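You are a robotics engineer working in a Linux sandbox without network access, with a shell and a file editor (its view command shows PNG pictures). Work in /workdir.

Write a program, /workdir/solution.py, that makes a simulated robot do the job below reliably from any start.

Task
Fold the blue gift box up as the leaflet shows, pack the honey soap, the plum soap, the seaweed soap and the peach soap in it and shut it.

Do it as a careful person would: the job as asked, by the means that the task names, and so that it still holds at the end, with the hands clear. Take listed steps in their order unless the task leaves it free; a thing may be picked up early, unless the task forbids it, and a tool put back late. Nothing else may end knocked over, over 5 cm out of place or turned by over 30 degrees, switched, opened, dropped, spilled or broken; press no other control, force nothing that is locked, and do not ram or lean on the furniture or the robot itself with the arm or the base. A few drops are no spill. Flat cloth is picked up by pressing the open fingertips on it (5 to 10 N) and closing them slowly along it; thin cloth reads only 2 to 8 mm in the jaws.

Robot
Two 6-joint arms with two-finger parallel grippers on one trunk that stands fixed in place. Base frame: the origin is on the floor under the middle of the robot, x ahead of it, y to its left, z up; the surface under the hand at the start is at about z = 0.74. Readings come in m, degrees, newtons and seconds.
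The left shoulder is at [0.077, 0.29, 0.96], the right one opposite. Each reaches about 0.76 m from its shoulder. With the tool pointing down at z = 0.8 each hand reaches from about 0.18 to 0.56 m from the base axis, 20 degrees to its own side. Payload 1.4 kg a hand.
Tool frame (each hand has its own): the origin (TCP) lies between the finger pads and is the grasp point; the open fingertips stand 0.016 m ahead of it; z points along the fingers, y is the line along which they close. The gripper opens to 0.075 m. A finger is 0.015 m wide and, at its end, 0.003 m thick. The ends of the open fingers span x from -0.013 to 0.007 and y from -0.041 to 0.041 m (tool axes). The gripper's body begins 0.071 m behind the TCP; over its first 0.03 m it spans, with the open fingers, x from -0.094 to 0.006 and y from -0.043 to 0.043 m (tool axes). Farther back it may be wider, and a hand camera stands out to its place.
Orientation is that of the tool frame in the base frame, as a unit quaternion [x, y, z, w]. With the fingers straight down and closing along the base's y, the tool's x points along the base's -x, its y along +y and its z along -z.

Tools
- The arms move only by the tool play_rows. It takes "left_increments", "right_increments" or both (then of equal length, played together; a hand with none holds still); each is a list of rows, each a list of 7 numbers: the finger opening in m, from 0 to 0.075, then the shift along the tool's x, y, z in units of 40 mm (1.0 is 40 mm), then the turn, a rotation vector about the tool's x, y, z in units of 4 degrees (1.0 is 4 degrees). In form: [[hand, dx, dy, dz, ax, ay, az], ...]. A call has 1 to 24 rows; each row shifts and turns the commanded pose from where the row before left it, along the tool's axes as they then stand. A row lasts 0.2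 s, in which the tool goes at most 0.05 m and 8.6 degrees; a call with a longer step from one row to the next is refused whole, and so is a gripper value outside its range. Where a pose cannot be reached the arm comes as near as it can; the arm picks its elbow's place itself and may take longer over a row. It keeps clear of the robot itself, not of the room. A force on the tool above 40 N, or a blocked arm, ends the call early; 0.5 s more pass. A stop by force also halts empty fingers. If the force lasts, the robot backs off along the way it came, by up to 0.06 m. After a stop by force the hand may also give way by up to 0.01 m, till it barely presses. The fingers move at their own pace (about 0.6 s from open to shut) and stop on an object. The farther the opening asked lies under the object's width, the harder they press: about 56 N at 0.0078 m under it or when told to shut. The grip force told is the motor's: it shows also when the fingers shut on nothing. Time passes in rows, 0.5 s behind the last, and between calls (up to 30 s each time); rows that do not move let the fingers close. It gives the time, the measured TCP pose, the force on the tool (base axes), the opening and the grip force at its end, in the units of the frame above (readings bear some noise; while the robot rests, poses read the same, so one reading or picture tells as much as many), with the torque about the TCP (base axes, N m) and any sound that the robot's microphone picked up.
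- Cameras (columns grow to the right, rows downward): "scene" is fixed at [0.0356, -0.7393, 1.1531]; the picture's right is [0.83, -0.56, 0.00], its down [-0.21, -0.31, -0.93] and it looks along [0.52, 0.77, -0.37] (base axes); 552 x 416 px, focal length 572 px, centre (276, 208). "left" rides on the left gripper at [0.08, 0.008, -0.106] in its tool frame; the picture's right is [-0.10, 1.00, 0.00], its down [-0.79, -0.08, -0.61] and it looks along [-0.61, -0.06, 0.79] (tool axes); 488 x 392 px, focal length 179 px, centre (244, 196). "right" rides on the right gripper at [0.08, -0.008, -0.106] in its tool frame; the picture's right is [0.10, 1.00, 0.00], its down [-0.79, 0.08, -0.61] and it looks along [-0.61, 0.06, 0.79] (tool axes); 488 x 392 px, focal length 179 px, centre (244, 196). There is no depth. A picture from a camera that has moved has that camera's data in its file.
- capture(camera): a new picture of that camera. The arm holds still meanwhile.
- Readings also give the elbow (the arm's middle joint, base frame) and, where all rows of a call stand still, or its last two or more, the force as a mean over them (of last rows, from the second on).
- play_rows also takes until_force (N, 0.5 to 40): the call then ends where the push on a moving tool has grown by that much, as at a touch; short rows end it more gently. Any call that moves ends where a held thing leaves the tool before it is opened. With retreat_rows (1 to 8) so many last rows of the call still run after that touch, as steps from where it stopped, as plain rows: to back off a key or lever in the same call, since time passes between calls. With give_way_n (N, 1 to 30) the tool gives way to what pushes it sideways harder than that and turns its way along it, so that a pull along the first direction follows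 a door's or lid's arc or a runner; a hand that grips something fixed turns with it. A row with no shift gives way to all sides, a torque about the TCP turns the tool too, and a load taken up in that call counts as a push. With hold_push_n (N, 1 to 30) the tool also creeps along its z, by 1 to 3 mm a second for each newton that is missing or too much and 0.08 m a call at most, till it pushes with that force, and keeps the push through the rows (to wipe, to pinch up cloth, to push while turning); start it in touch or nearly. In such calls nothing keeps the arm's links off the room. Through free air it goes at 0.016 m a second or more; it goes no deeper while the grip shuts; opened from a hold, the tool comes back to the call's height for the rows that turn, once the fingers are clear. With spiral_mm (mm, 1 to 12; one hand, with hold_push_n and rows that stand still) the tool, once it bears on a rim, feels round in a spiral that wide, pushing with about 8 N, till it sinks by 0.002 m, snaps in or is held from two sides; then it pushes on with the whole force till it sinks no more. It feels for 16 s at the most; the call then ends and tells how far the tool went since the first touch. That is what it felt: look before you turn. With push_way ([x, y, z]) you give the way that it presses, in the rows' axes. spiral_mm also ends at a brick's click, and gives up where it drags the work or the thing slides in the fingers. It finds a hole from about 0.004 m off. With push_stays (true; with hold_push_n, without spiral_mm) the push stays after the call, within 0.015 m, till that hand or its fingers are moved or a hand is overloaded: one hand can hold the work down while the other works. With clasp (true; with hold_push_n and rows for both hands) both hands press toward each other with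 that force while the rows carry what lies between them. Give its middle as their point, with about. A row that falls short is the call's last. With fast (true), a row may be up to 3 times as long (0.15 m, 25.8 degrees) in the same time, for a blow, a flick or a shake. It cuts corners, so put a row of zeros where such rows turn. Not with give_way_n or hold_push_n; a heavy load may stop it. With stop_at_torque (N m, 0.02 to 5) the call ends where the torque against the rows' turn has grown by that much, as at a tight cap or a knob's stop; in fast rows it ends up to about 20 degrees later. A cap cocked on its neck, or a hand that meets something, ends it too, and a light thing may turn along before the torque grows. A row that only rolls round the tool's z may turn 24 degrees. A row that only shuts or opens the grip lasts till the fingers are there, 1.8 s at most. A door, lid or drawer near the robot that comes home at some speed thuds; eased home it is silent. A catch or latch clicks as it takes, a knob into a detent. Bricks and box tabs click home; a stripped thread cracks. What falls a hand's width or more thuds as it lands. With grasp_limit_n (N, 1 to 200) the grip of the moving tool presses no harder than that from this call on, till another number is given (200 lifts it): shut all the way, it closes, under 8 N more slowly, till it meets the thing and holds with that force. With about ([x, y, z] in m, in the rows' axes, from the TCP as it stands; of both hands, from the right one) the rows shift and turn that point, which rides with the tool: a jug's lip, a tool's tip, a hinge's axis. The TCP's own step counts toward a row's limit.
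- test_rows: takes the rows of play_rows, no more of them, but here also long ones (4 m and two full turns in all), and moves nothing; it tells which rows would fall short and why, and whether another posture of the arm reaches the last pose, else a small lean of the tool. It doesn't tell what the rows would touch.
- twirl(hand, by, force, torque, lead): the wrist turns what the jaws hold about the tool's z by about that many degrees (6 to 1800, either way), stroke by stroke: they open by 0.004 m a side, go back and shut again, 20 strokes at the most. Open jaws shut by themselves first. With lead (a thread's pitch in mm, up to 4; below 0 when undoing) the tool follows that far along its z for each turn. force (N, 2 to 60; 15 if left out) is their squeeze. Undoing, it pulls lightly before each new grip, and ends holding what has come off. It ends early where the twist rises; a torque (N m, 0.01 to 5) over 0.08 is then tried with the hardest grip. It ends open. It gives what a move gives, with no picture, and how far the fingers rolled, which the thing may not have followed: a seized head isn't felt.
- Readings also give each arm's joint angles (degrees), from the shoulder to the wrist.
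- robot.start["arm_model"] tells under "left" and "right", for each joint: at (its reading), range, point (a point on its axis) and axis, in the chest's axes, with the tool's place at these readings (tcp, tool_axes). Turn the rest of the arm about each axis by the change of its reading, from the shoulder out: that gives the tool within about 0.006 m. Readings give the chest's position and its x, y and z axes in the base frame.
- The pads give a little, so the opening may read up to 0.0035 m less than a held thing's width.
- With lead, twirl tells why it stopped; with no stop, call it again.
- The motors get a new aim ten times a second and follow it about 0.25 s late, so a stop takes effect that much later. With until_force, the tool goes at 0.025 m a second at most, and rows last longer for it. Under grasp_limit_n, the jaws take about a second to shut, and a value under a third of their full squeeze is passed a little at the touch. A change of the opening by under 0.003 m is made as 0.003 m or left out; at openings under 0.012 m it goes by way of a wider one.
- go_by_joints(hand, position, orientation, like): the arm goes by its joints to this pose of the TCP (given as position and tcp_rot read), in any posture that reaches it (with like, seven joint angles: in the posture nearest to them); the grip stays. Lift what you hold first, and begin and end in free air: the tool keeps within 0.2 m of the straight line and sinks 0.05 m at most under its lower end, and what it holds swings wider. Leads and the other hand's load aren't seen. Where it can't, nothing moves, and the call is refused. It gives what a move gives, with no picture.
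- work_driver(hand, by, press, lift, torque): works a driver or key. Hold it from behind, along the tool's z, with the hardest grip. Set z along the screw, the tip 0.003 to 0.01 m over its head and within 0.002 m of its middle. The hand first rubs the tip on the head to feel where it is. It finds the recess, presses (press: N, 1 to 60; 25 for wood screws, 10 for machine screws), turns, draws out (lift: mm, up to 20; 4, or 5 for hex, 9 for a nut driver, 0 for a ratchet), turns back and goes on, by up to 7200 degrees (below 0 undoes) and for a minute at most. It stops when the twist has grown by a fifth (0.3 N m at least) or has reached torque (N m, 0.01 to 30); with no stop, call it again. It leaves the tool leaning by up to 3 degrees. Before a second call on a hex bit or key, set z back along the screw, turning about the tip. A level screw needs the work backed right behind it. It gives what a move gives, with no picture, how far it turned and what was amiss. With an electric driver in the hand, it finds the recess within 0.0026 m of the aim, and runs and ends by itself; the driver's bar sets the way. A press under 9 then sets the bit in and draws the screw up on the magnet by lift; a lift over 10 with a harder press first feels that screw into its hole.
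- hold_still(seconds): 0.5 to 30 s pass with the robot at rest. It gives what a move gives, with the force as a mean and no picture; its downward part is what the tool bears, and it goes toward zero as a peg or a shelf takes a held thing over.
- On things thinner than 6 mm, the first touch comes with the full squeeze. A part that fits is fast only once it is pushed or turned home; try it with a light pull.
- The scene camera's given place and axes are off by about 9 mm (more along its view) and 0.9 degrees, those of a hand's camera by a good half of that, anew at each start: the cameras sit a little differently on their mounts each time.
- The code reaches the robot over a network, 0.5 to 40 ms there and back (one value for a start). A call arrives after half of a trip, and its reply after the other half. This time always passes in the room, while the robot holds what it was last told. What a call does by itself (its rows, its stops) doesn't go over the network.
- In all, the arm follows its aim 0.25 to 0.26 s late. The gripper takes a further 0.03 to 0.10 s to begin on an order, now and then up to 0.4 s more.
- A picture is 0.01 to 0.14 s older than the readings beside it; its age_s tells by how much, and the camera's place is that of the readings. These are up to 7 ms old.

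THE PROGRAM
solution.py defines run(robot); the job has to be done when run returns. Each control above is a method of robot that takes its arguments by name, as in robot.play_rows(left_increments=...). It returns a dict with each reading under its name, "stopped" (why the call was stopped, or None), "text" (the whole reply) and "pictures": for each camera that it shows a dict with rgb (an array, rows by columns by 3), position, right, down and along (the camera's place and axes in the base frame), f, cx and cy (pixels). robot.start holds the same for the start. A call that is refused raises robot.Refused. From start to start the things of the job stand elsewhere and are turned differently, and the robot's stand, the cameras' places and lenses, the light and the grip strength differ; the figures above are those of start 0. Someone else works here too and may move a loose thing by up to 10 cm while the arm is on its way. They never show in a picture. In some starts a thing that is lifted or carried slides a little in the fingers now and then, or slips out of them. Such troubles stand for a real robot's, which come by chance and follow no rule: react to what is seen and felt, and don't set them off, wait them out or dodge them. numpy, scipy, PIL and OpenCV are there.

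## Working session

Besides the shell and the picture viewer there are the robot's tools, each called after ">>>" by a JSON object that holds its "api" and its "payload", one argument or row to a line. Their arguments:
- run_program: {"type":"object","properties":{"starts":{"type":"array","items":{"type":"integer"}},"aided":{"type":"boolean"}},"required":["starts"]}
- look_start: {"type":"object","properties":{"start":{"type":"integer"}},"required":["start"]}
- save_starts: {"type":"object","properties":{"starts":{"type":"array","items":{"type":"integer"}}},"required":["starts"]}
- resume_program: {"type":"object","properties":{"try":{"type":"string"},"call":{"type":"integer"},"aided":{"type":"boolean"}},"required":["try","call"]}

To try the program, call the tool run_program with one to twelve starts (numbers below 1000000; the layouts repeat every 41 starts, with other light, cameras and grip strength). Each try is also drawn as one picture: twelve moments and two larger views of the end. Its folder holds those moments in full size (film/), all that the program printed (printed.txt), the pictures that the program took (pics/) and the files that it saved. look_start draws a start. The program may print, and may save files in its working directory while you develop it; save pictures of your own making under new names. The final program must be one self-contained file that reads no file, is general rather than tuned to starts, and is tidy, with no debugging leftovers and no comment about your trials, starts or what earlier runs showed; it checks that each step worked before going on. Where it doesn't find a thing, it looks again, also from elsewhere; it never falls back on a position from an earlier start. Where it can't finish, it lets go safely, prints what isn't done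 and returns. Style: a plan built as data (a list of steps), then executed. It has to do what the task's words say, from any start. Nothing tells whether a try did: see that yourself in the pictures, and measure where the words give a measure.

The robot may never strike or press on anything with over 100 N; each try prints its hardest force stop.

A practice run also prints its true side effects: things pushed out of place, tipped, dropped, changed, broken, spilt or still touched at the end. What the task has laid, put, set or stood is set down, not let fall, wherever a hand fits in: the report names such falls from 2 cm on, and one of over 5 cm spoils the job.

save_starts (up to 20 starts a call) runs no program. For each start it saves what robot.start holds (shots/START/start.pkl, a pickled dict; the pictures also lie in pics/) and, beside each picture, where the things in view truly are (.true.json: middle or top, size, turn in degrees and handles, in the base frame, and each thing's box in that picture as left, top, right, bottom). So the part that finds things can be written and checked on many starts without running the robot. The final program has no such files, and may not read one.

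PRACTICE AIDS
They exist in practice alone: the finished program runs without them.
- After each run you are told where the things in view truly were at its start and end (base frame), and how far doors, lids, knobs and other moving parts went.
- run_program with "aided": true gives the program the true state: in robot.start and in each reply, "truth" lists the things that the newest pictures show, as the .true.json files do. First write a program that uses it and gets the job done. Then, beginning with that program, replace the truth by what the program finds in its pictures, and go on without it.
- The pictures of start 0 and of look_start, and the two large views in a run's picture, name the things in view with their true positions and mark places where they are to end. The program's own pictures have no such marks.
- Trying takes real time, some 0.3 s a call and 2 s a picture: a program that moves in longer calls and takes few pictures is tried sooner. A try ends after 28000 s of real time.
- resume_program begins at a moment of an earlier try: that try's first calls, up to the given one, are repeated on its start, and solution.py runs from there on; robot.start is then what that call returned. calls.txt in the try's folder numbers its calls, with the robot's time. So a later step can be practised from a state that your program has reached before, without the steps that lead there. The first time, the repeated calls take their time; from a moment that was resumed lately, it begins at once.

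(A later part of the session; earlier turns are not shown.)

```bash
cd /workdir; sed -n 1,480p dev/steps.py
```

```text
def lean(out=0, forward=0, yaw=0):
    """A left hand's turn: its body leans outward, its tip points forward, its slanted flank is turned inward."""
    return ry(-forward) @ rx(-out) @ rz(-yaw) @ DOWN


FORWARD, INWARD, UP = vec(1, 0, 0), vec(0, -1, 0), vec(0, 0, 1)
WORKPLACE = vec(0.385, 0, BOARD)
OPEN = 0.075


def sided(hand, origin, axes, p, R, grip=0.0, at=TIP, push=(0, 0, 0)):
    """A waypoint in that frame, given as for the left hand and mirrored for the right."""
    M = np.eye(3) if hand == 'left' else MIRROR
    return Way(origin + axes @ M @ p, axes @ M @ R @ M, grip, M @ at, axes @ M @ push)


def at_workplace(hand, p, R, grip=0.0):
    return sided(hand, WORKPLACE, np.eye(3), p, R, grip)


class Job:
    """The robot and what it knows of the box."""

    def __init__(self, robot):
        self.rig, self.sight = Rig(robot), Sight()
        self.far, self.slots, self.taken = 0.0, [0.061, 0.0203, -0.0203, -0.061], {}

    def way(self, hand, *args, **named):
        """A waypoint in the box's frame."""
        return sided(hand, *self.sight.pose(), *args, **named)

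    def local(self, p):
        origin, axes = self.sight.pose()
        return (p - origin) @ axes

    def move(self, hand, ways, **options):
        self.rig.move({hand: ways}, **options)

    def view(self, camera):
        self.rig.last = {**self.rig.last, **self.rig.robot.capture(camera=camera)}
        view = View(self.rig, camera, self.rig.last['pictures'][camera])
        view.place(self.sight.errors[camera])
        view.mask_arms()
        return view

    def look(self, folds=(), moved=0.01):
        """Finds the box again. folds tells, for those that were worked, the angle to expect and the range to search."""
        sight, folds, views = self.sight, dict(folds), [self.view(camera) for camera in CAMERAS]
        doubt = np.r_[moved, moved, 300 * moved, [10 if fold in folds else 2 for fold in FOLDS]]
        for fold, (angle, *_) in folds.items():
            sight[fold] = angle
        expected, fits = sight.box.copy(), []
        while len(fits) < 2 and not any(quality > 0.7 for _, quality, _ in fits):
            sight.box = expected.copy()
            if fits:
                sight.search(views)
            sight.fit(views, doubt, (24, 16, 10, 6))
            for fold, (_, *limits) in folds.items():
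                if limits:
                    sight.scan(views, fold, [sight[fold], *range(*limits, 3)])
            sight.fit(views, doubt, (8, 6, 4, 3))
            points, shown, _ = sight.support(views).sum(1)
            fits.append((sight.agreement(views), shown / (points + 10), sight.box))
        _, quality, sight.box = max(fits, key=lambda fit: fit[0])
        if quality < 0.5:
            sight.box = expected
            raise Trouble('the box is not where it was expected')
        return views

    def expect(self, fold, low, high):
        if not low <= self.sight[fold] <= high:
            raise Trouble('the %s stands at %.0f degrees' % (fold, self.sight[fold]))

    def pinch(self, hand, way, force, thickest=0.004):
        """Shuts the fingers and makes sure that card is between them."""
        self.move(hand, [way.but(grip=0)] * 6, squeeze=force)
        if not 0.0005 < self.rig.opening(hand) < thickest:
            raise Trouble('the %s hand missed the card' % hand)


# Getting ready
SURVEY = [((0.0, 0.15, 0.2), (10, 28, 0)), ((0.07, 0.12, 0.12), (25, 35, 45)), ((-0.01, 0.1, 0.1), (35, 10, 90)),
          ((0.05, 0.15, 0.13), (45, 30, 60)), ((0.0, 0.2, 0.1), (55, 12, 0)), ((0.0, 0.13, 0.13), (20, 50, 20)),
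          ((0.04, 0.18, 0.09), (-3, 18, 30)), ((-0.02, 0.1, 0.08), (25, 0, 60))]


def survey(job):
    """Looks at the flat blank from many sides. That finds it, and tells the errors of the cameras and arms."""
    sight, doubt, views = job.sight, np.r_[0.02, 0.02, 5, [0.01] * len(FOLDS)], []
    for p, turn in SURVEY:
        job.rig.move({hand: at_workplace(hand, p, lean(*turn), OPEN) for hand in HANDS}, step=0.04)
        views += [job.view(camera) for camera in (HANDS if views else CAMERAS)]
    for first in (3, 7, len(views)):
        sight.box[:3] = find_blank(views[:first])
        for count in (first, len(views)):
            sight.fit(views[:count], doubt, (24, 24, 16, 16, 10, 6, 4, 3, 3), calibrate=True)
        expected, shown, _ = sight.support(views).sum(1)
        if shown > 0.8 * expected + 200:
            break
    else:
        raise Trouble('the blank is not to be seen')
    for hand in HANDS:
        job.rig.arm[hand].errors = sight.errors[hand][6:]
        job.rig.sync(hand, OPEN)
    origin, axes = sight.pose()
    corners = origin + OUTLINE @ axes.T
    job.far = max(corners[:, 0].max(), np.median([board_end(view, corners.mean(0)) for view in views[:5]])) + 0.012


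PIVOT, NEAREST = vec(0.046, 0, 0), 0.185
SPOTS = [vec(x, y, CARD) for x, y in both_sides([(-0.086, 0), (-0.08, 0.114), (0, 0.126), (0.08, 0.114), (0.175, 0.112), (0.175, 0)])]


def course(job, flat=True):
    """The places (origin, yaw) that take the box to the workplace, clear of the robot and of what stands behind the board."""
    origin, axes = job.sight.pose()
    start, first, places = origin + axes @ PIVOT, wrap(job.sight.box[2]), []
    for part in np.linspace(0, 1, 3 + int(abs(first) / 9)):
        yaw = first * (1 - part)
        origin = start + part * (WORKPLACE + PIVOT - start) - rz(yaw) @ PIVOT
        if part and flat:
            reach = OUTLINE @ rz(yaw)[0]
            origin[0] = min(max(origin[0], NEAREST - reach.min()), job.far - reach.max())
        places.append((origin, yaw))
    return places


def slide(job, flat=True):
    """Slides and turns the box to the workplace under two fingertips."""
    for attempt in range(9):
        places = course(job, flat)
        (origin, yaw), goal = places[0], places[-1][0]
        if max(abs(yaw) / 2, np.linalg.norm(goal - origin) / 0.006) < 1 + 0.12 * attempt:
            return
        places = [place for place in places if abs(place[1] - yaw) < 50]
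        half = rz(-(yaw + places[-1][1]) / 2)
        drag(job, places, {h: min(SPOTS, key=lambda spot: np.linalg.norm(spot - PIVOT - half @ (-0.035, 0.125 * SIDE[h], 0)))
                           for h in HANDS})
        job.rig.move({h: job.rig.way[h].but(0.07 * UP + (0, 0.02 * SIDE[h], 0)) for h in HANDS})
        job.look()
    raise Trouble('the box would not slide into place')


def drag(job, places, spots):
    """Takes the box through these places by two spots of it, and draws on till it is seen at the last."""
    def tip(hand, p):
        out = np.interp(p[1] * SIDE[hand], (0, 0.12), (25, 15))
        return at_workplace(hand, vec(0, 0, 0), lean(out, np.interp(p[0], (0.3, 0.6), (6, 26)), 45)).but(p=p)

    def drawing(way, shift):
        return way.but(push=down + 4.2 * shift / max(np.linalg.norm(shift), 0.004))

    rig, down = job.rig, -6 * UP
    paths = {h: [tip(h, o + rz(a) @ spots[h]) for o, a in places] for h in HANDS}
    rig.move({h: [p[0].but(0.08 * UP - 0.02 * p[0].R[:, 2]), p[0].but(0.015 * UP)] for h, p in paths.items()})
    rig.move({h: [p[0], p[0].but(push=down)] for h, p in paths.items()}, step=0.005)
    rig.move({h: [drawing(p[0], p[1].p - p[0].p)] + [drawing(b, b.p - a.p) for a, b in zip(p, p[1:])] for h, p in paths.items()}, step=0.012)
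    job.sight.box[:3] = *places[-1][0][:2], places[-1][1]
    for attempt in range(3):
        job.look(moved=0.02)
        origin, axes = job.sight.pose()
        short = {h: p[-1].p - origin - axes @ spots[h] for h, p in paths.items()}
        rests = {h: p[-1].but((rig.point(h) - p[-1].p) * (1, 1, 0)) for h, p in paths.items()}
        if attempt == 2 or not 0.005 < max(map(np.linalg.norm, short.values())) < 0.04:
            break
        rig.move({h: drawing(rests[h].but(short[h]), short[h]) for h in HANDS}, step=0.006)
    rig.move({h: [w.but(push=down), w, w.but(0.03 * UP)] for h, w in rests.items()})


BESIDE = [((0.08, 0.31, 0.17), (0, 30, 0)), ((0.02, 0.31, 0.17), (0, 17, 0)), ((-0.06, 0.29, 0.15), (0, -4, 0))]
ELSEWHERE = [((0.08, 0.43, 0.17), (0, 30, 0)), ((-0.03, 0.43, 0.17), (0, 5, 0)), ((0.0, 0.24, 0.19), (12, 30, 30)), ((-0.04, 0.06, 0.13), (10, 0, 75))]


def look_for_soaps(job, hand, places=BESIDE):
    """Looks about with this hand. Returns where the soaps lie that show, and the views."""
    views = []
    for p, turn in places:
        job.move(hand, at_workplace(hand, p, lean(*turn), OPEN), step=0.04)
        views.append(job.view(hand))
    if places is ELSEWHERE:
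        job.move(hand, at_workplace(hand, (-0.04, 0.27, 0.15), lean(0, 0, 50), OPEN))
    return soaps_in(views), views


def soaps_in(views):
    soaps = {name: SoapFinder(views, name).lying(BOARD) for name in SOAPS}
    return {name: x for name, x in soaps.items() if x is not None}


def needed_ground(job, flat):
    """The cells where no soap's middle may lie: where the blank will pass, and where the hands come low."""
    taken = np.zeros(GROUND.shape[:2], np.uint8)
    places = course(job) if flat else [(job.sight.pose()[0], 0)]
    for origin, yaw in places:
        draw_blank(taken, GROUND[0, 0], origin, yaw)
    x, y = np.moveaxis(GROUND - places[-1][0], 2, 0)[:2]
    hands = (abs(x) < 0.07) & (abs(y) < 0.335) | (x < (0.23 if flat else 0)) & (abs(y) < 0.275)
    return hands | (cv2.distanceTransform(1 - taken, cv2.DIST_L2, 5) * CELL < 0.045)


def cell_of(p):
    return tuple(((p[:2] - GROUND[0, 0, :2]) / CELL).round().astype(int))


def make_room(job, hand):
    """Sets the soaps aside that lie in the way on this hand's side."""
    needed = needed_ground(job, True)
    for _ in range(6):
        soaps, views = look_for_soaps(job, hand)
        name = next((name for name, x in soaps.items() if x[1] * SIDE[hand] > 0 and needed[cell_of(x)]), None)
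        if name is None:
            return park(job, hand)
        set_aside(job, hand, name, soaps, views, needed)
    raise Trouble('the soaps could not be set aside')


def set_aside(job, hand, name, soaps, views, needed):
    """Takes a soap to an even, free spot within easy reach."""
    def unevenness(view):
        (_, light, free), patch = view.ground(), np.ones((19, 19))
        return 0.2 * np.clip(cv2.dilate(light, patch) - cv2.erode(light, patch) - 0.15, 0, 0.5) + 0.3 * (free < 0.99)

    cost = np.linalg.norm(GROUND[..., :2] - (0.42, 0.3 * SIDE[hand]), axis=2) + np.min([unevenness(view) for view in views], 0)
    cost += cv2.dilate(needed.astype(np.float32), np.ones((7, 7)))
    for other in soaps.keys() - {name}:
        cost += np.linalg.norm(GROUND[..., :2] - soaps[other][:2], axis=2) < 0.095
    spot = GROUND[np.unravel_index(cost.argmin(), cost.shape)]
    puts = [Way(spot + 0.004 * UP, rz(-yaw * SIDE[hand]) @ lean(0, tilt), at=PAD) for yaw in (0, 70) for tilt in (0, 15, 30, -15)]
    put = pick(job, hand, name, soaps, views, puts, (0, 180, 90, 270))
    if put:
        job.move(hand, put.but(0.06 * UP))
        if holds_soap(job, hand):
            set_down(job, hand, put.but((TABLE - BOARD) * UP), job.taken[hand].grip)


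PAD = vec(-0.003, 0, 0.016)
FINGERS = np.array([(x, y, -0.014) for x in (-0.022, -0.006, 0.01) for y in (0, 0.009)])


def clearance(way, soaps):
    """The gap in millimetres between the open fingers and the nearest of these soaps."""
    finger = FINGERS + (0, way.grip / 2, 0)
    points = way.p + np.r_[finger, finger @ MIRROR] @ way.R.T
    gaps = [(abs((points - (*x[:2], 0)) @ rz(x[2]))[:, :2] - SOAP_SIZE / 2).max(1).min() for x in soaps]
    return 1000 * min(gaps, default=1)


def best_grip(job, hand, name, soaps, puts, spins=(0, 180)):
    """Of the ways to take a soap and put it as in one of puts, the best: the room it leaves, how to take and to put it."""
    def options():
        for put in puts:
            for spin in spins:
                turn = wrap(soap[2] + spin - math.degrees(math.atan2(put.R[1, 1], put.R[0, 1])))
                take = Way(vec(*soap[:2], soap[3] + 0.004), rz(turn) @ put.R, at=PAD)
                room = job.rig.margin(hand, [take.but(0.075 * UP), take, put.but(0.08 * UP), put])
                for play in (0.021, 0.013):
                    take = take.but(grip=min(OPEN, SOAP_SIZE[spin // 90 % 2] + play))
                    gap = clearance(take, [x for other, x in soaps.items() if other != name])
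                    yield (min(15, room) + 4 * min(5, gap) + 300 * play - 30 * take.R[2, 2] - 0.02 * abs(turn) - 100 * (room < 0),
                           min(room, gap + 1), take, put)
    soap = soaps[name]
    return max(options(), key=lambda option: option[0])[1:]


def pick(job, hand, name, soaps, views, puts, spins=(0, 180)):
    """Takes a soap up, after a closer look from above. Tells how to put it, or None if it is not in hand."""
    for _ in range(3):
        soap, (_, take, put) = soaps[name], best_grip(job, hand, name, soaps, puts, spins)
        job.move(hand, take.but(0.07 * UP, grip=OPEN))
        view = job.view(hand)
        seen = SoapFinder([view], name).lying(BOARD)
        if seen is None:
            return None
        if np.linalg.norm(seen[:2] - soap[:2]) < 0.02 and abs(sin(seen[2] - soap[2])) < 0.3:
            break
        soaps, views = {**soaps, name: seen}, [view]
    else:
        return None
    finder = SoapFinder(views + [view], name)
    seen[3] = max((BOARD, TABLE), key=lambda floor: finder.settle(vec(*seen[:3], floor))[0])
    seen = SoapFinder([view], name).settle(seen)[2]
    take = take.but(p=vec(*seen[:2], seen[3] + 0.004), R=rz(wrap(2 * (seen[2] - soap[2])) / 2) @ take.R)
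    follow(job, hand, [take.but(0.035 * UP), take])
    take = job.taken[hand] = job.rig.way[hand]
    job.move(hand, [take.but(grip=0)] * 6, squeeze=15)
    job.move(hand, take.but(0.07 * UP, grip=0), step=0.015)
    return put if holds_soap(job, hand) else None


def holds_soap(job, hand):
    return job.rig.way[hand].grip == 0 and 0.03 < job.rig.opening(hand) < 0.058


def set_down(job, hand, put, opening):
    job.move(hand, [put, put.but(push=-2 * UP)])
    rest = put.but((job.rig.point(hand) - put.p) * UP, grip=opening)
    job.move(hand, [rest] * 3 + [rest.but(0.08 * UP)])


# Folding
def press(job, hand, p, R, force=18, side=(0, 0)):
    spot = job.way(hand, (*p, CARD), R)
    job.move(hand, [spot.but(0.07 * UP - 0.04 * spot.R[:, 2]), spot.but(0.015 * UP)])
    job.move(hand, [spot, job.way(hand, (*p, CARD), R, push=(*side, -force))], step=0.005)


def back_off(job, hand, by=0.07, up=0.03):
    now = job.rig.way[hand].but(push=(0, 0, 0))
    job.move(hand, [now, now.but(up * UP - by * now.R[:, 2])], newton=6)


def bear(job, hand, force):
    job.move(hand, job.rig.way[hand].but(push=-force * UP), newton=5)


def park(job, *hands):
    """Takes hands aside, to where their cameras see the box."""
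    ways = {hand: at_workplace(hand, (0.05, 0.24, 0.16), lean(10, 20, 12)) for hand in hands}
    job.rig.move({hand: [way.but(grip=job.rig.way[hand].grip), way] for hand, way in ways.items()})


def follow(job, hand, ways, most=0.015, **options):
    """Goes from waypoint to waypoint and makes up for what the soft arm trails."""
    lead = vec(0, 0, 0)
    for way in ways:
        job.move(hand, way.but(lead), **options)
        lead += 0.8 * (way.p - job.rig.point(hand))
        lead *= most / max(most, np.linalg.norm(lead))


def swing(job, hand, crease, inward, angle, radius, R, along=0.0, across=0.0, grip=0.0, at=TIP, normal=UP):
    """The waypoint at a flap's face, pushing toward its crease (along) and onto its face (across)."""
    radial = -cos(angle) * inward + sin(angle) * normal
    tangent = sin(angle) * inward + cos(angle) * normal
    return job.way(hand, crease + radius * radial, R, grip, at, across * tangent - along * radial)


def stroke_edge(job, hand, crease, inward, radius, back, stages):
    """Presses the fingertips on a flap's edge and draws it up. Tells how many stages the edge stayed with them."""
    rig, R = job.rig, lean(back, 20)
    at = min((vec(x, y, 0.016) for x in (-0.003, 0.007) for y in (-0.003, 0.003)), key=lambda c: R @ c @ (UP - 0.5 * inward))

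    def flat(gap, z, forward=0, down=0):
        return job.way(hand, crease - (radius + gap) * inward + z * UP, R, 0, at, forward * inward - down * UP)

    def overshoot():
        way = rig.way[hand]
        return (rig.point(hand) - way.p) @ (job.way(hand, crease, R).p - way.p) / radius

    job.move(hand, [flat(0.025, 0.035), flat(0.015, 0.012)])
    job.move(hand, [flat(0.015, 0, 0, 5), flat(-0.01, -0.003, 1, 5), flat(0, 0, stages[0][0][1], 5)], step=0.006, newton=2)
    most, angle, held = overshoot() + 0.009, 0, 0
    for stage in stages:
        job.move(hand, [swing(job, hand, crease, inward, a, radius, R, force, min(3.2, 0.6 + a / 4), at=at) for a, force in stage], newton=2)
        angle = stage[-1][0]
        if overshoot() > most:
            break
        held += 1
    job.move(hand, [swing(job, hand, crease, inward, a, radius + d, R, at=at) for a, d in ((angle, 0.008), (max(angle - 15, 15), 0.03))], newton=4)
    return held


def pry(job, hand, flap, crease, radius):
    """Lifts a flat flap by friction on its edge, far enough to stay ajar."""
    lift = [[(a, 8) for a in range(2, 21, 2)], [(a, 8) for a in range(23, 45, 3)]]
    widen = [[(a, min(6, 8 - a / 10)) for a in range(3, 70, 4)]]
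    for back in (-5, -1, 3, -8, 8, -3, 12, 1) * 2:
        lifted = stroke_edge(job, hand, crease, INWARD, radius, back, lift)
        if lifted:
            stroke_edge(job, hand, crease, INWARD, radius, 18, widen)
        job.move(hand, job.way(hand, crease - (radius + 0.025) * INWARD + 0.06 * UP, lean(15, 20)))
        job.look({flap: (25 if lifted else 0, 0, 70)}, moved=0.004)
        if job.sight[flap] > 17:
            return
    raise Trouble('the %s would not lift' % flap)


def pry_side(job, hand):
    park(job, hand)
    press(job, OTHER[hand], (0.0, 0.0), lean(38, 0, 30), 20, side=(0, -4))
    pry(job, hand, hand + ' inner', vec(0, 0.1606, 0), 0.06)
    back_off(job, OTHER[hand])
    park(job, OTHER[hand])


def pry_wing(job):
    if job.sight['right wing'] > 17:
        return
    job.move('right', job.way('right', (0.12, 0.2, 0.1), lean(0, 20)))
    press(job, 'left', (0.18, 0.03), lean(38, 20, 20), 20, side=(0, -4))
    pry(job, 'right', 'right wing', vec(0.188, 0.0878, 0), 0.048)
    back_off(job, 'left')


def raise_back(job):
    """Takes the lifted wing between the fingers and swings lid and back wall up by it, so that they stay ajar."""
    hand, hinge = 'right', DEPTH * FORWARD
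    R = rx(-50) @ lean(0, np.interp(job.sight.box[0], (0.34, 0.39), (2, 11)))

    def hold(angle=0, grip=0.0, y=0.103, z=0.013):
        p = hinge + ry(-angle) @ (0.116, y, z)
        return job.way(hand, p, ry(-0.9 * angle) @ R, grip, vec(0.002, grip / 2, 0.016))

    press(job, 'left', (-0.01, 0.06), lean(38, 5, 30))
    job.move(hand, [hold(0, 0.05, y, z) for y, z in ((0.2, 0.07), (0.185, 0.012), (0.17, 0.005))])
    job.move(hand, [hold(0, 0.05, 0.125, 0.004)] + [hold(0, grip) for grip in (0.05, 0.04, 0.03, 0.02, 0.01)], step=0.012)
    job.pinch(hand, hold(), 30)
    job.move(hand, [hold(angle) for angle in (*range(10, 71, 10), 55, 40, 26)], turn=6)
    job.move(hand, [hold(26, 0.025)] * 3 + [hold(26, 0.025, 0.165, 0.06)])
    park(job, hand)
    job.look({'back': (24, 0, 50), 'lid': (0, -15, 30), 'right wing': (30, 0, 90)})
    job.expect('back', 14, 45)


def hold_base(job):
    press(job, 'left', (-0.03, 0.07), lean(30, 20, 90), 20)


def pinch_front(job):
    """Pressing the raised back wall down tips the front up. It is taken there and bent, so that it stays ajar."""
    hand, tilt, R = 'right', job.sight['back'], lean(22, 12, 10)
    out, pitch = (np.interp(job.sight.box[0], (0.335, 0.38), ends) for ends in ((35, 20), (24, 38)))

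    def hold(tilt, angle, grip, back=0.0, down=0):
        crease = vec(DEPTH - 2 * DEPTH * cos(tilt), 0.066, 2 * DEPTH * sin(tilt))
        p = crease + (0.04 + back) * vec(-cos(angle), 0, sin(angle))
        return job.way(hand, p, lean(out, min(pitch, 90 - angle), 90), grip, vec(0, 0, 0), -down * UP)

    back_off(job, 'left', 0.05)
    job.move('left', [job.way('left', (0.1, 0.05, 0.1), R), job.way('left', (0.125, 0.03, 0.07), R)])
    job.move('left', [swing(job, 'left', vec(DEPTH, 0.03, 0), -FORWARD, a, 0.075, R) for a in (tilt + 11, 15, 2)]
             + [job.way('left', (0.131, 0.03, CARD), R, push=-14 * UP)], step=0.008)
    job.move(hand, [job.way(hand, (-0.06, 0.15, 0.15), lean(out, 15, 70), 0.07), hold(tilt, 62, 0.07, 0.055),
                    hold(tilt, 52, 0.07, 0.02), hold(tilt, 52, 0.07)], step=0.02)
    job.pinch(hand, hold(tilt, 52, 0), 60)
    back_off(job, 'left', 0.05, 0.08)
    job.move(hand, [hold(tilt / 2, 70, 0), hold(0, 92, 0, down=3), hold(0, 55, 0, down=3)], step=0.008, turn=5)
    job.look({'front': (55,), 'back': (tilt, 0, 50), 'lid': (job.sight['lid'],)}, moved=0.015)
    hold_base(job)
    now = job.rig.way[hand].but(grip=0.03)
    job.move(hand, [now] * 3 + [hold(0, 60, 0.03, 0.07), job.way(hand, (-0.02, 0.2, 0.13), lean(25, 10, 65))])
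    job.look({'front': (45, 0, 90)}, moved=0.005)
    job.expect('front', 28, 70)


def fold_back(job):
    hand = 'right'

    def arc(points, force, step=0.012):
        job.move(hand, [swing(job, hand, vec(DEPTH, 0.072, 0), -FORWARD, a, r, lean(50, np.interp(a, (10, 70), (5, -6))), 0, force)
                        for a, r in points], step=step)

    job.move(hand, [job.way(hand, p, lean(50, 5)) for p in ((0.11, 0.2, 0.09), (0.135, 0.17, 0.015), (0.135, 0.13, 0.012))])
    arc(((20, 0.08), (40, 0.078), (60, 0.076), (80, 0.07), (95, 0.06), (110, 0.052), (122, 0.048), (135, 0.046)), 3)
    arc([(a, 0.05) for a in (120, 108)], 0)
    bear(job, 'left', 2)
    arc([(a, 0.055) for a in range(95, 49, -15)], 0)
    job.move(hand, job.way(hand, (0.1, 0.2, 0.07), lean(50, 0)))
    back_off(job, 'left', 0.06, 0.03)
    park(job, *HANDS)
    job.look({'back': (70, 20, 100), 'lid': (-8, -15, 50), 'front': (job.sight['front'], 20, 90), 'right wing': (job.sight['right wing'], 0, 90)})
    job.expect('back', 50, 95)


def fold_front(job):
    hand, crease = 'right', vec(-DEPTH, 0.05, 0)

    def edge(a):
        return job.way(hand, crease + 0.06 * vec(-cos(a), 0, sin(a)) + vec(-0.003, 0, -0.014), lean(27, 13, 90), push=1.5 * FORWARD)

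    def face(a, force=0):
        return swing(job, hand, crease, FORWARD, a, 0.048, lean(27, np.interp(a, (90, 130), (13, 8)), 90), 0, force)

    park(job, hand)
    press(job, 'left', (0.04, 0.064), lean(33, 5, 90), 20)
    job.move(hand, [job.way(hand, p, lean(27, 13, 90)) for p in ((-0.11, 0.1, 0.1), (-0.128, 0.05, 0.07), (-0.125, 0.05, 0.018))])
    job.move(hand, [edge(a) for a in (35, 55, 70)] + [face(a, 3) for a in (85, 100, 115, 130)] + [face(145, 6), face(160, 14)], step=0.012)
    job.move(hand, face(172, 24), step=0.012)
```

```bash
cd /workdir; sed -n 480,945p dev/steps.py
```

```text
    job.move(hand, face(172, 24), step=0.012)
    job.move(hand, [face(a) for a in (150, 130, 115)], step=0.012, newton=5)
    bear(job, 'left', 3)
    job.move(hand, [face(a) for a in range(100, 69, -15)], step=0.012)
    job.move(hand, [job.way(hand, p, lean(27, 13, 90)) for p in ((-0.085, 0.05, 0.05), (-0.1, 0.09, 0.09))])
    back_off(job, 'left', 0.04, 0.07)
    park(job, *HANDS)
    job.look({'front': (90, 40, 120), 'left front ear': (-39, -70, 20), 'right front ear': (-39, -70, 20), 'back': (job.sight['back'],)})
    job.expect('front', 78, 105)


def wall_axes(wall, angle):
    """A long wall's crease, the way up it, and its inward normal."""
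    s = 1 if wall == 'back' else -1
    return s * DEPTH * FORWARD, s * cos(angle) * FORWARD + sin(angle) * UP, -s * sin(angle) * FORWARD + cos(angle) * UP


def on_front(job, hand, angle, grip=0.0, back=0.0, force=0):
    crease, up, _ = wall_axes('front', angle)
    R = lean(42, 90 - angle, 90)
    return job.way(hand, crease - 0.054 * INWARD + 0.044 * up - back * R[:, 2], R, grip, vec(0, 0, 0), -force * up)


def hold_front(job, hand, force=8):
    angle = job.sight['front']
    job.move(hand, [on_front(job, hand, angle, 0.035, back) for back in (0.09, 0.05)])
    job.move(hand, on_front(job, hand, angle, 0.035), step=0.012)
    job.pinch(hand, on_front(job, hand, angle), 15)
    job.move(hand, on_front(job, hand, angle, force=force))


def release(job, hand):
    now = job.rig.way[hand].but(push=(0, 0, 0))
    job.move(hand, [now] + [now.but(grip=0.025)] * 2, newton=6)
    back_off(job, hand, 0.06, 0.02)
    park(job, hand)
    job.look()


EAR_LEANS = {'front': ((30, 90, 170), (32, 32, 30), (23, 10, -6), (90, 90, 90)),
             'back': ((0, 60, 120, 170), (51, 48, 30, 28), (-3, 17, 25, 30), (0, 10, 30, 35))}


def fold_ear(job, hand, wall):
    holder, ear = OTHER[hand], '%s %s ear' % (hand, wall)
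    rest, (knots, *turns) = job.sight[wall], EAR_LEANS[wall]

    def slant(a):
        return np.interp(a, (-30, -8), (89, 77)) if wall == 'front' else np.interp(a, (100, 176), (rest, 42))

    def at(a, force=0):
        crease, up, normal = wall_axes(wall, slant(a))
        crease = crease - 0.0935 * INWARD + np.interp(a, (-50, 0), (0.034, 0.026)) * up
        radius = 0.031 / cos(a) if a < 30 else 0.036
        return swing(job, hand, crease, INWARD, a, radius, lean(*(np.interp(a, knots, t) for t in turns)), 0, force, normal=normal)

    first = -58 if wall == 'front' else -27
    start = at(first)
    above = 0.055 * UP if wall == 'front' else -0.05 * start.R[:, 2]
    job.move(hand, [start.but(above + 0.02 * UP), start.but(above), start])
    sweep = [a for a in (-45, -30, -19, -8, *range(15, 136, 20)) if a > first]
    ways = {hand: [at(a, 1) for a in sweep]}
    if wall == 'front':
        ways[holder] = [on_front(job, holder, slant(a), force=8) for a in sweep]
    job.rig.move(ways, step=0.01)
    job.move(hand, [at(a, 1.4) for a in (150, 165, 176)], step=0.01)
    job.move(hand, [at(a) for a in range(150, 74, -15)], step=0.015)
    back_off(job, hand, 0.06, 0.05)
    if wall == 'front':
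        job.move(holder, on_front(job, holder, 90, force=8), turn=5)
    park(job, hand)
    job.look({wall: (89,) if wall == 'front' else (min(rest, 50), 20, 90), 'lid': (job.sight['lid'],), ear: (90, -60, 130)})
    job.expect(ear, 72, 125)


def lid_hinge(wall):
    return vec(DEPTH + WALL * cos(wall), 0, WALL * sin(wall))


def hold_ear(job, hand):
    """Takes a back ear and draws the back wall upright by it."""
    rest = job.sight['back']

    def at(wall, grip=0.0, back=0.0, push=(0, 0, 0), out=0):
        crease, up, normal = wall_axes('back', wall)
        R = lean(out, wall - rest - 3 + 250 * back)
        return job.way(hand, crease - 0.0935 * INWARD + 0.04 * up + 0.034 * normal - back * R[:, 2], R, grip, vec(0, 0, 0), push)

    job.move(hand, [at(rest, 0.035, back) for back in (0.08, 0.045)])
    job.move(hand, at(rest, 0.035), step=0.012)
    job.pinch(hand, at(rest), 45)
    job.move(hand, [at(a, push=(-1, 0, -2)) for a in np.linspace(rest, 92, 6)] + [at(92, push=(-1, 0, -13), out=-3)], step=0.008, turn=5)
    job.look({'back': (90, 40, 110), 'lid': (job.sight['lid'],), hand + ' back ear': (90,)})
    job.expect('back', 82, 102)


def flatten_wing(job, hand):
    rest, wing = job.sight['back'] + job.sight['lid'], hand + ' wing'

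    def at(a, lid, force=0):
        slope, normal = vec(cos(lid), 0, sin(lid)), vec(-sin(lid), 0, cos(lid))
        R = lean(np.interp(a, (-50, 0), (42, 35)), np.interp(a, (-50, 0), (35, 25)), 60)
        return swing(job, hand, lid_hinge(90) - 0.0878 * INWARD + 0.064 * slope, INWARD, a, 0.032, R, 0, -force, normal=normal)

    start = at(job.sight[wing] + 45, rest)
    job.move(hand, [start.but(-0.05 * start.R[:, 2] + 0.02 * UP), start])
    job.move(hand, [at(job.sight[wing], rest), at(0, rest - 8, 0.5), at(-25, rest - 16, 0.5), at(-48, rest - 24, 0.5)], step=0.01)
    job.move(hand, [at(-20, rest - 12), at(20, rest)], step=0.015)
    park(job, hand)
    job.look({'lid': (job.sight['lid'], -15, 40), wing: (-15, -50, 70)})
    job.expect(wing, -50, 8)


def roll_side(job, hand):
    """Lifts a side wall from below, and curls its inner wall over the ears with the opening fingers."""
    crease, R = vec(-0.012, WIDTH, 0), lean(52, 10)

    def jaws(fold, part=1.0):
        low, pitch, x = (np.interp(fold, (50, 120), v) for v in ((0.044, 0.026), (25, 36), (-0.012, 0.005)))
        y, z = 0.004 + 0.042 * sin(fold), 0.062 + 0.042 * cos(fold) - low
        grip = part * math.hypot(y, z)
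        return job.way(hand, (x, WIDTH + 0.002, low), lean(math.degrees(math.atan2(z, y)), pitch), grip,
                       vec(0.002, grip / 2, 0.016), INWARD - np.interp(fold, (50, 90), (0, 2)) * UP)

    job.move(hand, [job.way(hand, (-0.012, y, z), R) for y, z in ((0.2, 0.12), (0.24, 0.09), (0.24, 0.02), (0.235, 0.009))], step=0.02)
    job.move(hand, [job.way(hand, (-0.012, y, 0.008), R, push=1.5 * INWARD) for y in (0.19, 0.15)]
             + [swing(job, hand, crease, INWARD, a, 0.044, lean(np.interp(a, (20, 80), (52, 70)), 10 + a / 6), 0, 1.3)
                for a in (15, 35, 55, 75, 86)], step=0.012)
    job.move(hand, [jaws(28, part) for part in np.linspace(0.1, 1, 8)], squeeze=45)
    job.move(hand, [jaws(a) for a in range(32, 113, 4)])
    job.look({hand + ' outer': (88,), hand + ' top': (17,), hand + ' inner': (108,)}, moved=0.005)


def on_ridge(job, hand, out, force, grip, gap=0.003, lift=0.0):
    """The palm on a side wall's ridge, that far from the outer finger."""
    return job.way(hand, (-0.026, WIDTH - 0.0025, 0.064 + lift), rx(-out) @ lean(0, 47), grip, vec(0.007, grip / 2 - gap, -0.06),
                   force * (sin(max(out, 0) / 2) * INWARD - UP))


def meet_ridge(job, hand):
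    job.move(hand, [on_ridge(job, hand, 24, force, 0.052, 0.026, lift) for force, lift in ((0, 0.006), (5, 0))], step=0.005, turn=4)


def seat_side(job, hand):
    """Bears on the wall's ridge, closes the wall, and eases its foot over the slots till the tabs click."""
    def palm(*args):
        return on_ridge(job, hand, *args)

    job.rig.clicks = 0
    job.move(hand, [palm(24 - k, 22, 0.052 - 0.003 * k, 0.026) for k in range(7)], squeeze=25)
    job.move(hand, [palm(18, 0, 0.034, 0.026, 0.004), palm(8, 0, 0.024, 0.011, 0.005), palm(0, 0, 0.013, 0.006, 0.005)]
             + [palm(0, 0, 0, 0, 0.005)] * 4, newton=5, turn=4)
    if not 0.004 < job.rig.opening(hand) < 0.02:
        raise Trouble('the %s wall is not doubled between the fingers' % hand)
    for force in (23, 26, 20, 28, 23, 28):
        job.move(hand, [palm(0, 3, 0.012), palm(0, force, 0.012)])
        for out in (-6, -10, -14, -9, -4, 2):
            job.move(hand, palm(out, force, 0.012), turn=0.5)
            if job.rig.clicks >= 2:
                job.move(hand, [palm(out, 3, 0.012), palm(0, 3, 0.012)], newton=5, turn=4)
                for fold in ('outer', 'top', 'inner', 'front ear', 'back ear'):
                    job.sight[hand + ' ' + fold] = 90
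                return
        job.move(hand, [palm(0, 0, 0.012, 0.003, 0.003)] + [palm(0, 0, 0, 0, 0.003)] * 3, newton=5)
    raise Trouble('the %s wall did not click' % hand)


def straddle_side(job, hand):
    way = on_ridge(job, hand, 0, 0, 0.025, 0.0125, 0.003)
    job.move(hand, way.but(0.02 * UP - 0.08 * way.R[:, 2]))
    job.move(hand, way, step=0.012)


def hold_side(job, hand):
    job.move(hand, [on_ridge(job, hand, 0, force, 0, 0) for force in (3, 3, 3, 12)], squeeze=20, newton=5)


# Packing
def find_soap(job, name):
    """Looks along both sides till the soap shows. Returns the hand for it, where the soaps lie there and the views."""
    hands = HANDS if list(SOAPS).index(name) % 2 == 0 else HANDS[::-1]
    for places in (BESIDE, ELSEWHERE):
        for hand in hands:
            soaps, views = look_for_soaps(job, hand, places)
            if name in soaps:
                return 'left' if soaps[name][1] > 0 else 'right', soaps, views
    raise Trouble('the %s soap is not to be seen' % name)


def in_box(job, soap):
    return soap is not None and (abs(job.local(vec(*soap[:2], BOARD))[:2]) < (DEPTH, WIDTH)).all()


def pack(job, name):
    for _ in range(7):
        hand, soaps, views = find_soap(job, name)
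        soap, slot = soaps[name], (max if hand == 'left' else min)(job.slots)
        puts = [job.way(hand, (0.001, slot * SIDE[hand], CARD + 0.004), lean(out, 0, 90), at=PAD) for out in (5, 15, 25, -5, -15)]
        if in_box(job, soap):
            pass
        elif best_grip(job, hand, name, soaps, puts)[0] < 4:
            set_aside(job, hand, name, soaps, views, needed_ground(job, False))
        elif put := pick(job, hand, name, soaps, views, puts):
            soap = stow(job, hand, name, put, vec(0.001, slot, CARD + 0.009))
        if in_box(job, soap):
            return job.slots.remove(min(job.slots, key=lambda y: abs(y - job.local(vec(*soap[:2], BOARD))[1])))
    raise Trouble('the %s soap could not be packed' % name)


def stow(job, hand, name, put, goal):
    """Carries a soap over the box's side, sees how it sits in the fingers and sets its middle down at goal. Tells where it lies."""
    gates = [job.way(hand, (x, y, 0.09), lean(10, 0, 75), at=PAD) for x, y in ((-0.01, 0.25), (-0.015, 0.12))]
    job.move(hand, [*gates, put.but(0.075 * UP)], step=0.025)
    if not holds_soap(job, hand):
        job.move(hand, gates[::-1])
        return None
    view = job.look(moved=0.005)[CAMERAS.index(hand)]
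    origin, axes = job.sight.pose()
    p, R = job.rig.pose(hand)[:2]

    def held(x):
        return p + R @ (x[0], 0, x[1]), R @ ry(x[2]) @ put.R.T @ axes

    _, quality, x = SoapFinder([view], name).refine(held, PAD[[0, 2, 1]] - (0, 0.005, 0), (0.003, 0.003, 6))
    middle = vec(x[0], 0, x[1]) if quality > 0.3 else PAD - (0, 0, 0.005)
    put = Way(origin + axes @ goal, axes @ ry(-4) @ axes.T @ put.R, at=middle)
    follow(job, hand, [put.but(0.05 * UP), put.but(0.024 * UP)])
    set_down(job, hand, job.rig.way[hand].but(-0.024 * UP), 0.064)
    view = job.view(hand)
    job.move(hand, [gate.but(grip=0.064) for gate in gates[::-1]])
    return SoapFinder([view], name).lying(BOARD + CARD)


# Shutting
def square_up(job):
    """Slides the box by its front wall to where both hands reach the tuck."""
    hand, goal = 'left', WORKPLACE + 0.003 * FORWARD
    for _ in range(3):
        origin, axes = job.sight.pose()
        if abs(wrap(job.sight.box[2])) < 3.5 and np.linalg.norm(origin - goal) < 0.015:
            return
        hold_front(job, hand, 0)
        now = job.rig.way[hand]
        follow(job, hand, [now.but(p=goal + axes.T @ (now.p - origin), R=axes.T @ now.R)] * 2, step=0.006, turn=2)
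        job.sight.box[:3] = *goal[:2], 0
        release(job, hand)


def lid_axes(lid):
    """The lid's crease, the way up the lid and its inward normal."""
    return vec(DEPTH, 0, WALL), vec(-sin(lid), 0, cos(lid)), vec(-cos(lid), 0, -sin(lid))


def on_tuck(job, hand, lid, tuck, grip=0.0, back=0.0, force=0):
    crease, up, _ = lid_axes(lid)
    along = lid_axes(lid + tuck)[1]
    z, x = cos(32) * INWARD - sin(32) * along, -sin(32) * INWARD - cos(32) * along
    p = crease + 0.11 * up + 0.017 * along - 0.066 * INWARD + back * -INWARD
    return job.way(hand, p, np.array([x, np.cross(z, x), z]).T, grip, push=-force * up)


def hold_tuck(job, hand):
    """Takes the tuck from the side and bears down along the lid, so that the box stays where it is."""
    park(job, *HANDS)
    job.look({'lid': (job.sight['lid'], -15, 40), 'tuck': (job.sight['tuck'],)})
    lid = max(job.sight['lid'] + 3, -9)
    tuck = min(job.sight['tuck'], 72 - lid)
    grip = np.interp(tuck, (10, 45), (0.06, 0.03))
    job.move(hand, [on_tuck(job, hand, lid, tuck, grip, back) for back in (0.08, 0.04)])
    job.move(hand, on_tuck(job, hand, lid, tuck, grip), step=0.015)
    job.pinch(hand, on_tuck(job, hand, lid, tuck), 40)
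    job.move(hand, [on_tuck(job, hand, *angles, force=np.interp(angles[0], (10, 30), (5, 1))) for angles in np.linspace((lid, tuck), (-3, 0), 4)]
             + [on_tuck(job, hand, -3, 0, force=8)], turn=5)
    job.look({'lid': (-3, -15, 40), 'tuck': (0,)})


def fold_wing(job, hand):
    crease, up, normal = lid_axes(job.sight['lid'])

    def edge(a, radius):
        return radius * (sin(a) * normal - cos(a) * INWARD)

    def at(a, force=0, gap=0.0):
        reach = edge(a, 0.031) if a > 45 else edge(a, 0.046) - edge(45, 0.015)
        onto = edge(max(a, 45) + 90, 1)
        R = rz(-np.interp(a, (45, 110, 170), (45, 68, 55))) @ lean(0, np.interp(a, (45, 110), (58, 70)))
        return job.way(hand, crease + 0.054 * up - 0.0878 * INWARD + reach - (0.004 + gap) * onto, R, push=force * onto)

    start = at(-14, gap=0.008)
    aside = start.but(sideways(job, hand, 0.035))
    job.move(hand, [aside.but(-0.06 * start.R[:, 2]), aside, start], step=0.02)
    job.move(hand, [at(a, 1.2 * (a > 0)) for a in (-5, 10, 25, 45, 60)] + [at(a, 1.6) for a in (80, 100, 120, 140)], step=0.01)
    job.move(hand, [at(160, 2.5), at(178, 4.5)], step=0.01)
    job.move(hand, [at(a) for a in (150, 125, 100, 75)] + [at(60, gap=0.02)], step=0.015)
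    back_off(job, hand, 0.06, 0.02)
    job.look({'lid': (job.sight['lid'],), hand + ' wing': (89, -30, 120)})
    job.expect(hand + ' wing', 76, 110)


def sideways(job, hand, by):
    return job.sight.pose()[1] @ (0, SIDE[hand] * by, 0)


def off_tuck(job, hand, way):
    """The way off the tuck: the outer finger opens, so that the inner one passes clear of the wing's edge."""
    way = way.but(0.004 * SIDE[hand] * way.R[:, 1], push=(0, 0, 0), grip=0.014)
    return [way] * 3 + [way.but(sideways(job, hand, by) - 0.035 * way.R[:, 2]) for by in (0, 0.05)]


def free_tuck(job, hand):
    bear(job, hand, 0)
    job.move(hand, off_tuck(job, hand, job.rig.way[hand]), step=0.015)
    park(job, hand)


def fold_tuck(job, hand):
    """Rolls the tuck over as far as the wrist goes."""
    def rolled(a):
        return [on_tuck(job, hand, -3, 40)] + off_tuck(job, hand, on_tuck(job, hand, -3, a))

    park(job, OTHER[hand])
    most = max((a for a in range(64, 91, 2) if job.rig.margin(hand, rolled(a)) > 2), default=64)
    job.move(hand, [on_tuck(job, hand, -3, a, force=5) for a in np.linspace(20, most, 4)] + [on_tuck(job, hand, -3, most, force=2)])
    job.look({'lid': (-3,), 'tuck': (most,)}, moved=0.005)
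    job.expect('tuck', most - 15, most + 15)
    job.sight['tuck'] = most


WEDGE = 0.041


def astride(job, hand, lid, tuck=115, grip=WEDGE, down=0.0, press=0.0):
    """The front finger on the tuck, the rear finger behind the lid."""
    crease, up, normal = lid_axes(lid)
    _, along, inward = lid_axes(lid + tuck)
    p = crease + 0.11 * up + 0.037 * along - CARD * inward - 0.015 * INWARD
    return job.way(hand, p, lean(28, max(2, lid - 28), 90), grip, vec(0.007, -grip / 2, 0.018), press * normal - down * up)


def take_tuck(job, hand):
    lid, tuck = job.sight['lid'], job.sight['tuck']
    start = astride(job, hand, lid, tuck, 0.055)
    job.move(hand, [start.but(sideways(job, hand, 0.13) + 0.045 * UP), start.but(0.025 * UP)], squeeze=200)
    follow(job, hand, [start.but(0.012 * UP), astride(job, hand, lid, tuck, 0.055, 2.4)], step=0.005)


WEDGING = [(-1, 89, 0.049, 2.3), (1, 99, 0.045, 2.5), (6, 107, WEDGE, 2.5), (14, 111, WEDGE, 2.5, 0.2), (22, 113, WEDGE, 2.5, 0.7),
           (28, 114, WEDGE, 2.4, 1.1), (33, 115, WEDGE, 1.9, 1.2), (40, 115, WEDGE, 1.2, 1.1)]


def wedge_lid(job, hand):
    """Folds the tuck on, till the jaws hold lid and tuck as a wedge that is sharp enough to pass the front wall."""
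    follow(job, hand, [astride(job, hand, *stage) for stage in WEDGING], most=0.012, step=0.007)
    for narrower in (0.004, 0.008, None):
        job.look({'lid': (38, 15, 55), 'tuck': (112, 80, 135)}, moved=0.005)
        job.expect('lid', 26, 55)
        if job.sight['tuck'] > 107 or not narrower:
            break
        job.move(hand, [astride(job, hand, 40, grip=WEDGE - narrower, down=2, press=1)] * 2)
    job.expect('tuck', 107, 140)


def shut_lid(job, hand):
    """Leads the wedge into the box, lets it out of the jaws and presses the lid home with the rear finger."""
    def on_top(lid, pitch, grip, press=0.0, lift=0.0):
        crease, up, normal = lid_axes(lid)
        p = crease + 0.076 * up - CARD * normal - 0.015 * INWARD + lift * UP
        return job.way(hand, p, lean(28, pitch, 90), grip, vec(0.002, grip / 2, 0.016), press * normal)

    for stage in ((48, 56), (63, 70)):
        ways = [astride(job, hand, lid, grip=job.rig.way[hand].grip, down=0.7, press=1) for lid in stage]
        follow(job, hand, ways, most=0.012, step=0.007)
        if (job.rig.point(hand) - ways[-1].p)[2] > 0.009:
            raise Trouble('the lid catches on the box')
    job.move(hand, [on_top(71, pitch, grip, 2) for pitch, grip in ((32, WEDGE), (22, 0.045), (12, 0.05), (8, 0.06))], step=0.005, turn=4)
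    job.move(hand, [on_top(80, 8, 0.06, 2), on_top(90, 14, 0.06, 3), on_top(90, 14, 0.06, 5)], step=0.005)
    job.move(hand, [on_top(90, 14, 0.06), on_top(90, 14, 0.06, lift=0.08)], step=0.01)
    park(job, hand)
    job.look({'lid': (88, 0, 93), 'tuck': (90,)})
    job.expect('lid', 81, 99)


# The plan
def let_go(job):
    """Frees the working hand, then the holding one, and takes both aside. A soap goes back to where it was taken."""
    for hand in sorted(HANDS, key=lambda hand: hand not in job.rig.working):
        try:
            if hand in job.taken and holds_soap(job, hand):
                now, take = job.rig.way[hand].but(push=(0, 0, 0)), job.taken[hand]
                job.move(hand, [now.but((BOARD + 0.09 - now.p[2]) * UP), take.but(0.09 * UP, grip=0)])
                set_down(job, hand, take.but(grip=0), take.grip)
            bear(job, hand, 0)
            job.move(hand, [job.rig.way[hand].but(grip=min(OPEN, job.rig.opening(hand) + 0.018))] * 3)
            back_off(job, hand, 0.06, 0.03)
        except Trouble as trouble:
            print('While letting go, %s.' % trouble)
        try:
            now = job.rig.way[hand]
            job.move(hand, now.but(max(0, 0.1 - now.height()) * UP))
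            park(job, hand)
        except Trouble as trouble:
            print('While going aside, %s.' % trouble)


def review(job, *folds):
    """Finds the box anew, and how these folds stand."""
    job.look({fold: (job.sight[fold], -60 if fold.endswith(('ear', 'wing')) else -12, 121) for fold in folds}, moved=0.02)


def side_wall(hand):
    return [hand + ' ' + part for part in ('outer', 'top', 'inner')]


# What to do, its actions, and the actions that come first when it has to be tried again.
Step = namedtuple('Step', 'name actions again')
PLAN = [
    Step('find the blank', [(survey,)], []),
    Step('make room', [(make_room, 'left'), (make_room, 'right')], [(review,)]),
    Step('slide the blank into place', [(slide,)], [(review,)]),
    Step('lift the right inner wall', [(pry_side, 'right')], [(review,), (slide,)]),
    Step('lift the left inner wall', [(pry_side, 'left')], [(review,), (slide,)]),
    Step('lift the back wall', [(pry_wing,), (raise_back,)], [(review, 'back', 'lid', 'right wing')]),
    Step('lift the front wall', [(pinch_front,)], [(review, 'back', 'lid', 'front')]),
    Step('fold the back wall up', [(fold_back,)], [(review, 'back', 'lid', 'front'), (hold_base,)]),
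    Step('fold the front wall up', [(slide, False), (fold_front,)], [(review, 'back', 'front', 'left front ear', 'right front ear')]),
    Step('fold the right front ear in', [(hold_front, 'left'), (fold_ear, 'right', 'front')], [(review, 'front', 'right front ear')]),
    Step('fold the right back ear in', [(fold_ear, 'right', 'back')], [(review, 'back', 'right back ear'), (hold_front, 'left')]),
    Step('fold the left front ear in', [(hold_front, 'right'), (release, 'left'), (fold_ear, 'left', 'front')],
         [(review, 'front', 'left front ear')]),
    Step('fold the left back ear in', [(fold_ear, 'left', 'back')], [(review, 'back', 'left back ear'), (hold_front, 'right')]),
    Step('roll and lock the right wall',
         [(hold_ear, 'left'), (release, 'right'), (flatten_wing, 'right'), (roll_side, 'right'), (meet_ridge, 'right'), (seat_side, 'right')],
         [(review, 'back', 'lid', 'right wing', *side_wall('right')), (hold_front, 'right')]),
    Step('roll and lock the left wall',
         [(hold_side, 'right'), (release, 'left'), (roll_side, 'left'), (meet_ridge, 'left'), (release, 'right'), (seat_side, 'left')],
         [(review, 'lid', *side_wall('left')), (straddle_side, 'right')]),
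    Step('let go of the box', [(release, 'left'), (square_up,)], [(review,)]),
    *(Step('pack the %s soap' % name, [(pack, name)], [(review,)]) for name in SOAPS),
    Step('fold the wings and the tuck, and shut the lid',
         [(square_up,), (hold_tuck, 'right'), (fold_wing, 'left'), (free_tuck, 'right'),
          (hold_tuck, 'left'), (fold_wing, 'right'), (fold_tuck, 'left'), (take_tuck, 'right'), (free_tuck, 'left'),
          (wedge_lid, 'right'), (shut_lid, 'right')],
         [(review, 'lid', 'tuck', 'left wing', 'right wing')]),
]


def carry_out(job, step):
    """Tries a step, up to four times. Tells whether it worked."""
    for actions in [step.actions] + [step.again + step.actions] * 3:
        try:
            for action, *arguments in actions:
                action(job, *arguments)
            return True
        except Trouble as trouble:
            print('Trying to %s, %s.' % (step.name, trouble))
            let_go(job)
    return False


def run(robot):
    job = Job(robot)
    for done, step in enumerate(PLAN):
        if not carry_out(job, step):
            print('Not done: %s.' % '; '.join(step.name for step in PLAN[done:]))
            return
    print('The box is folded, packed and shut.')
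```

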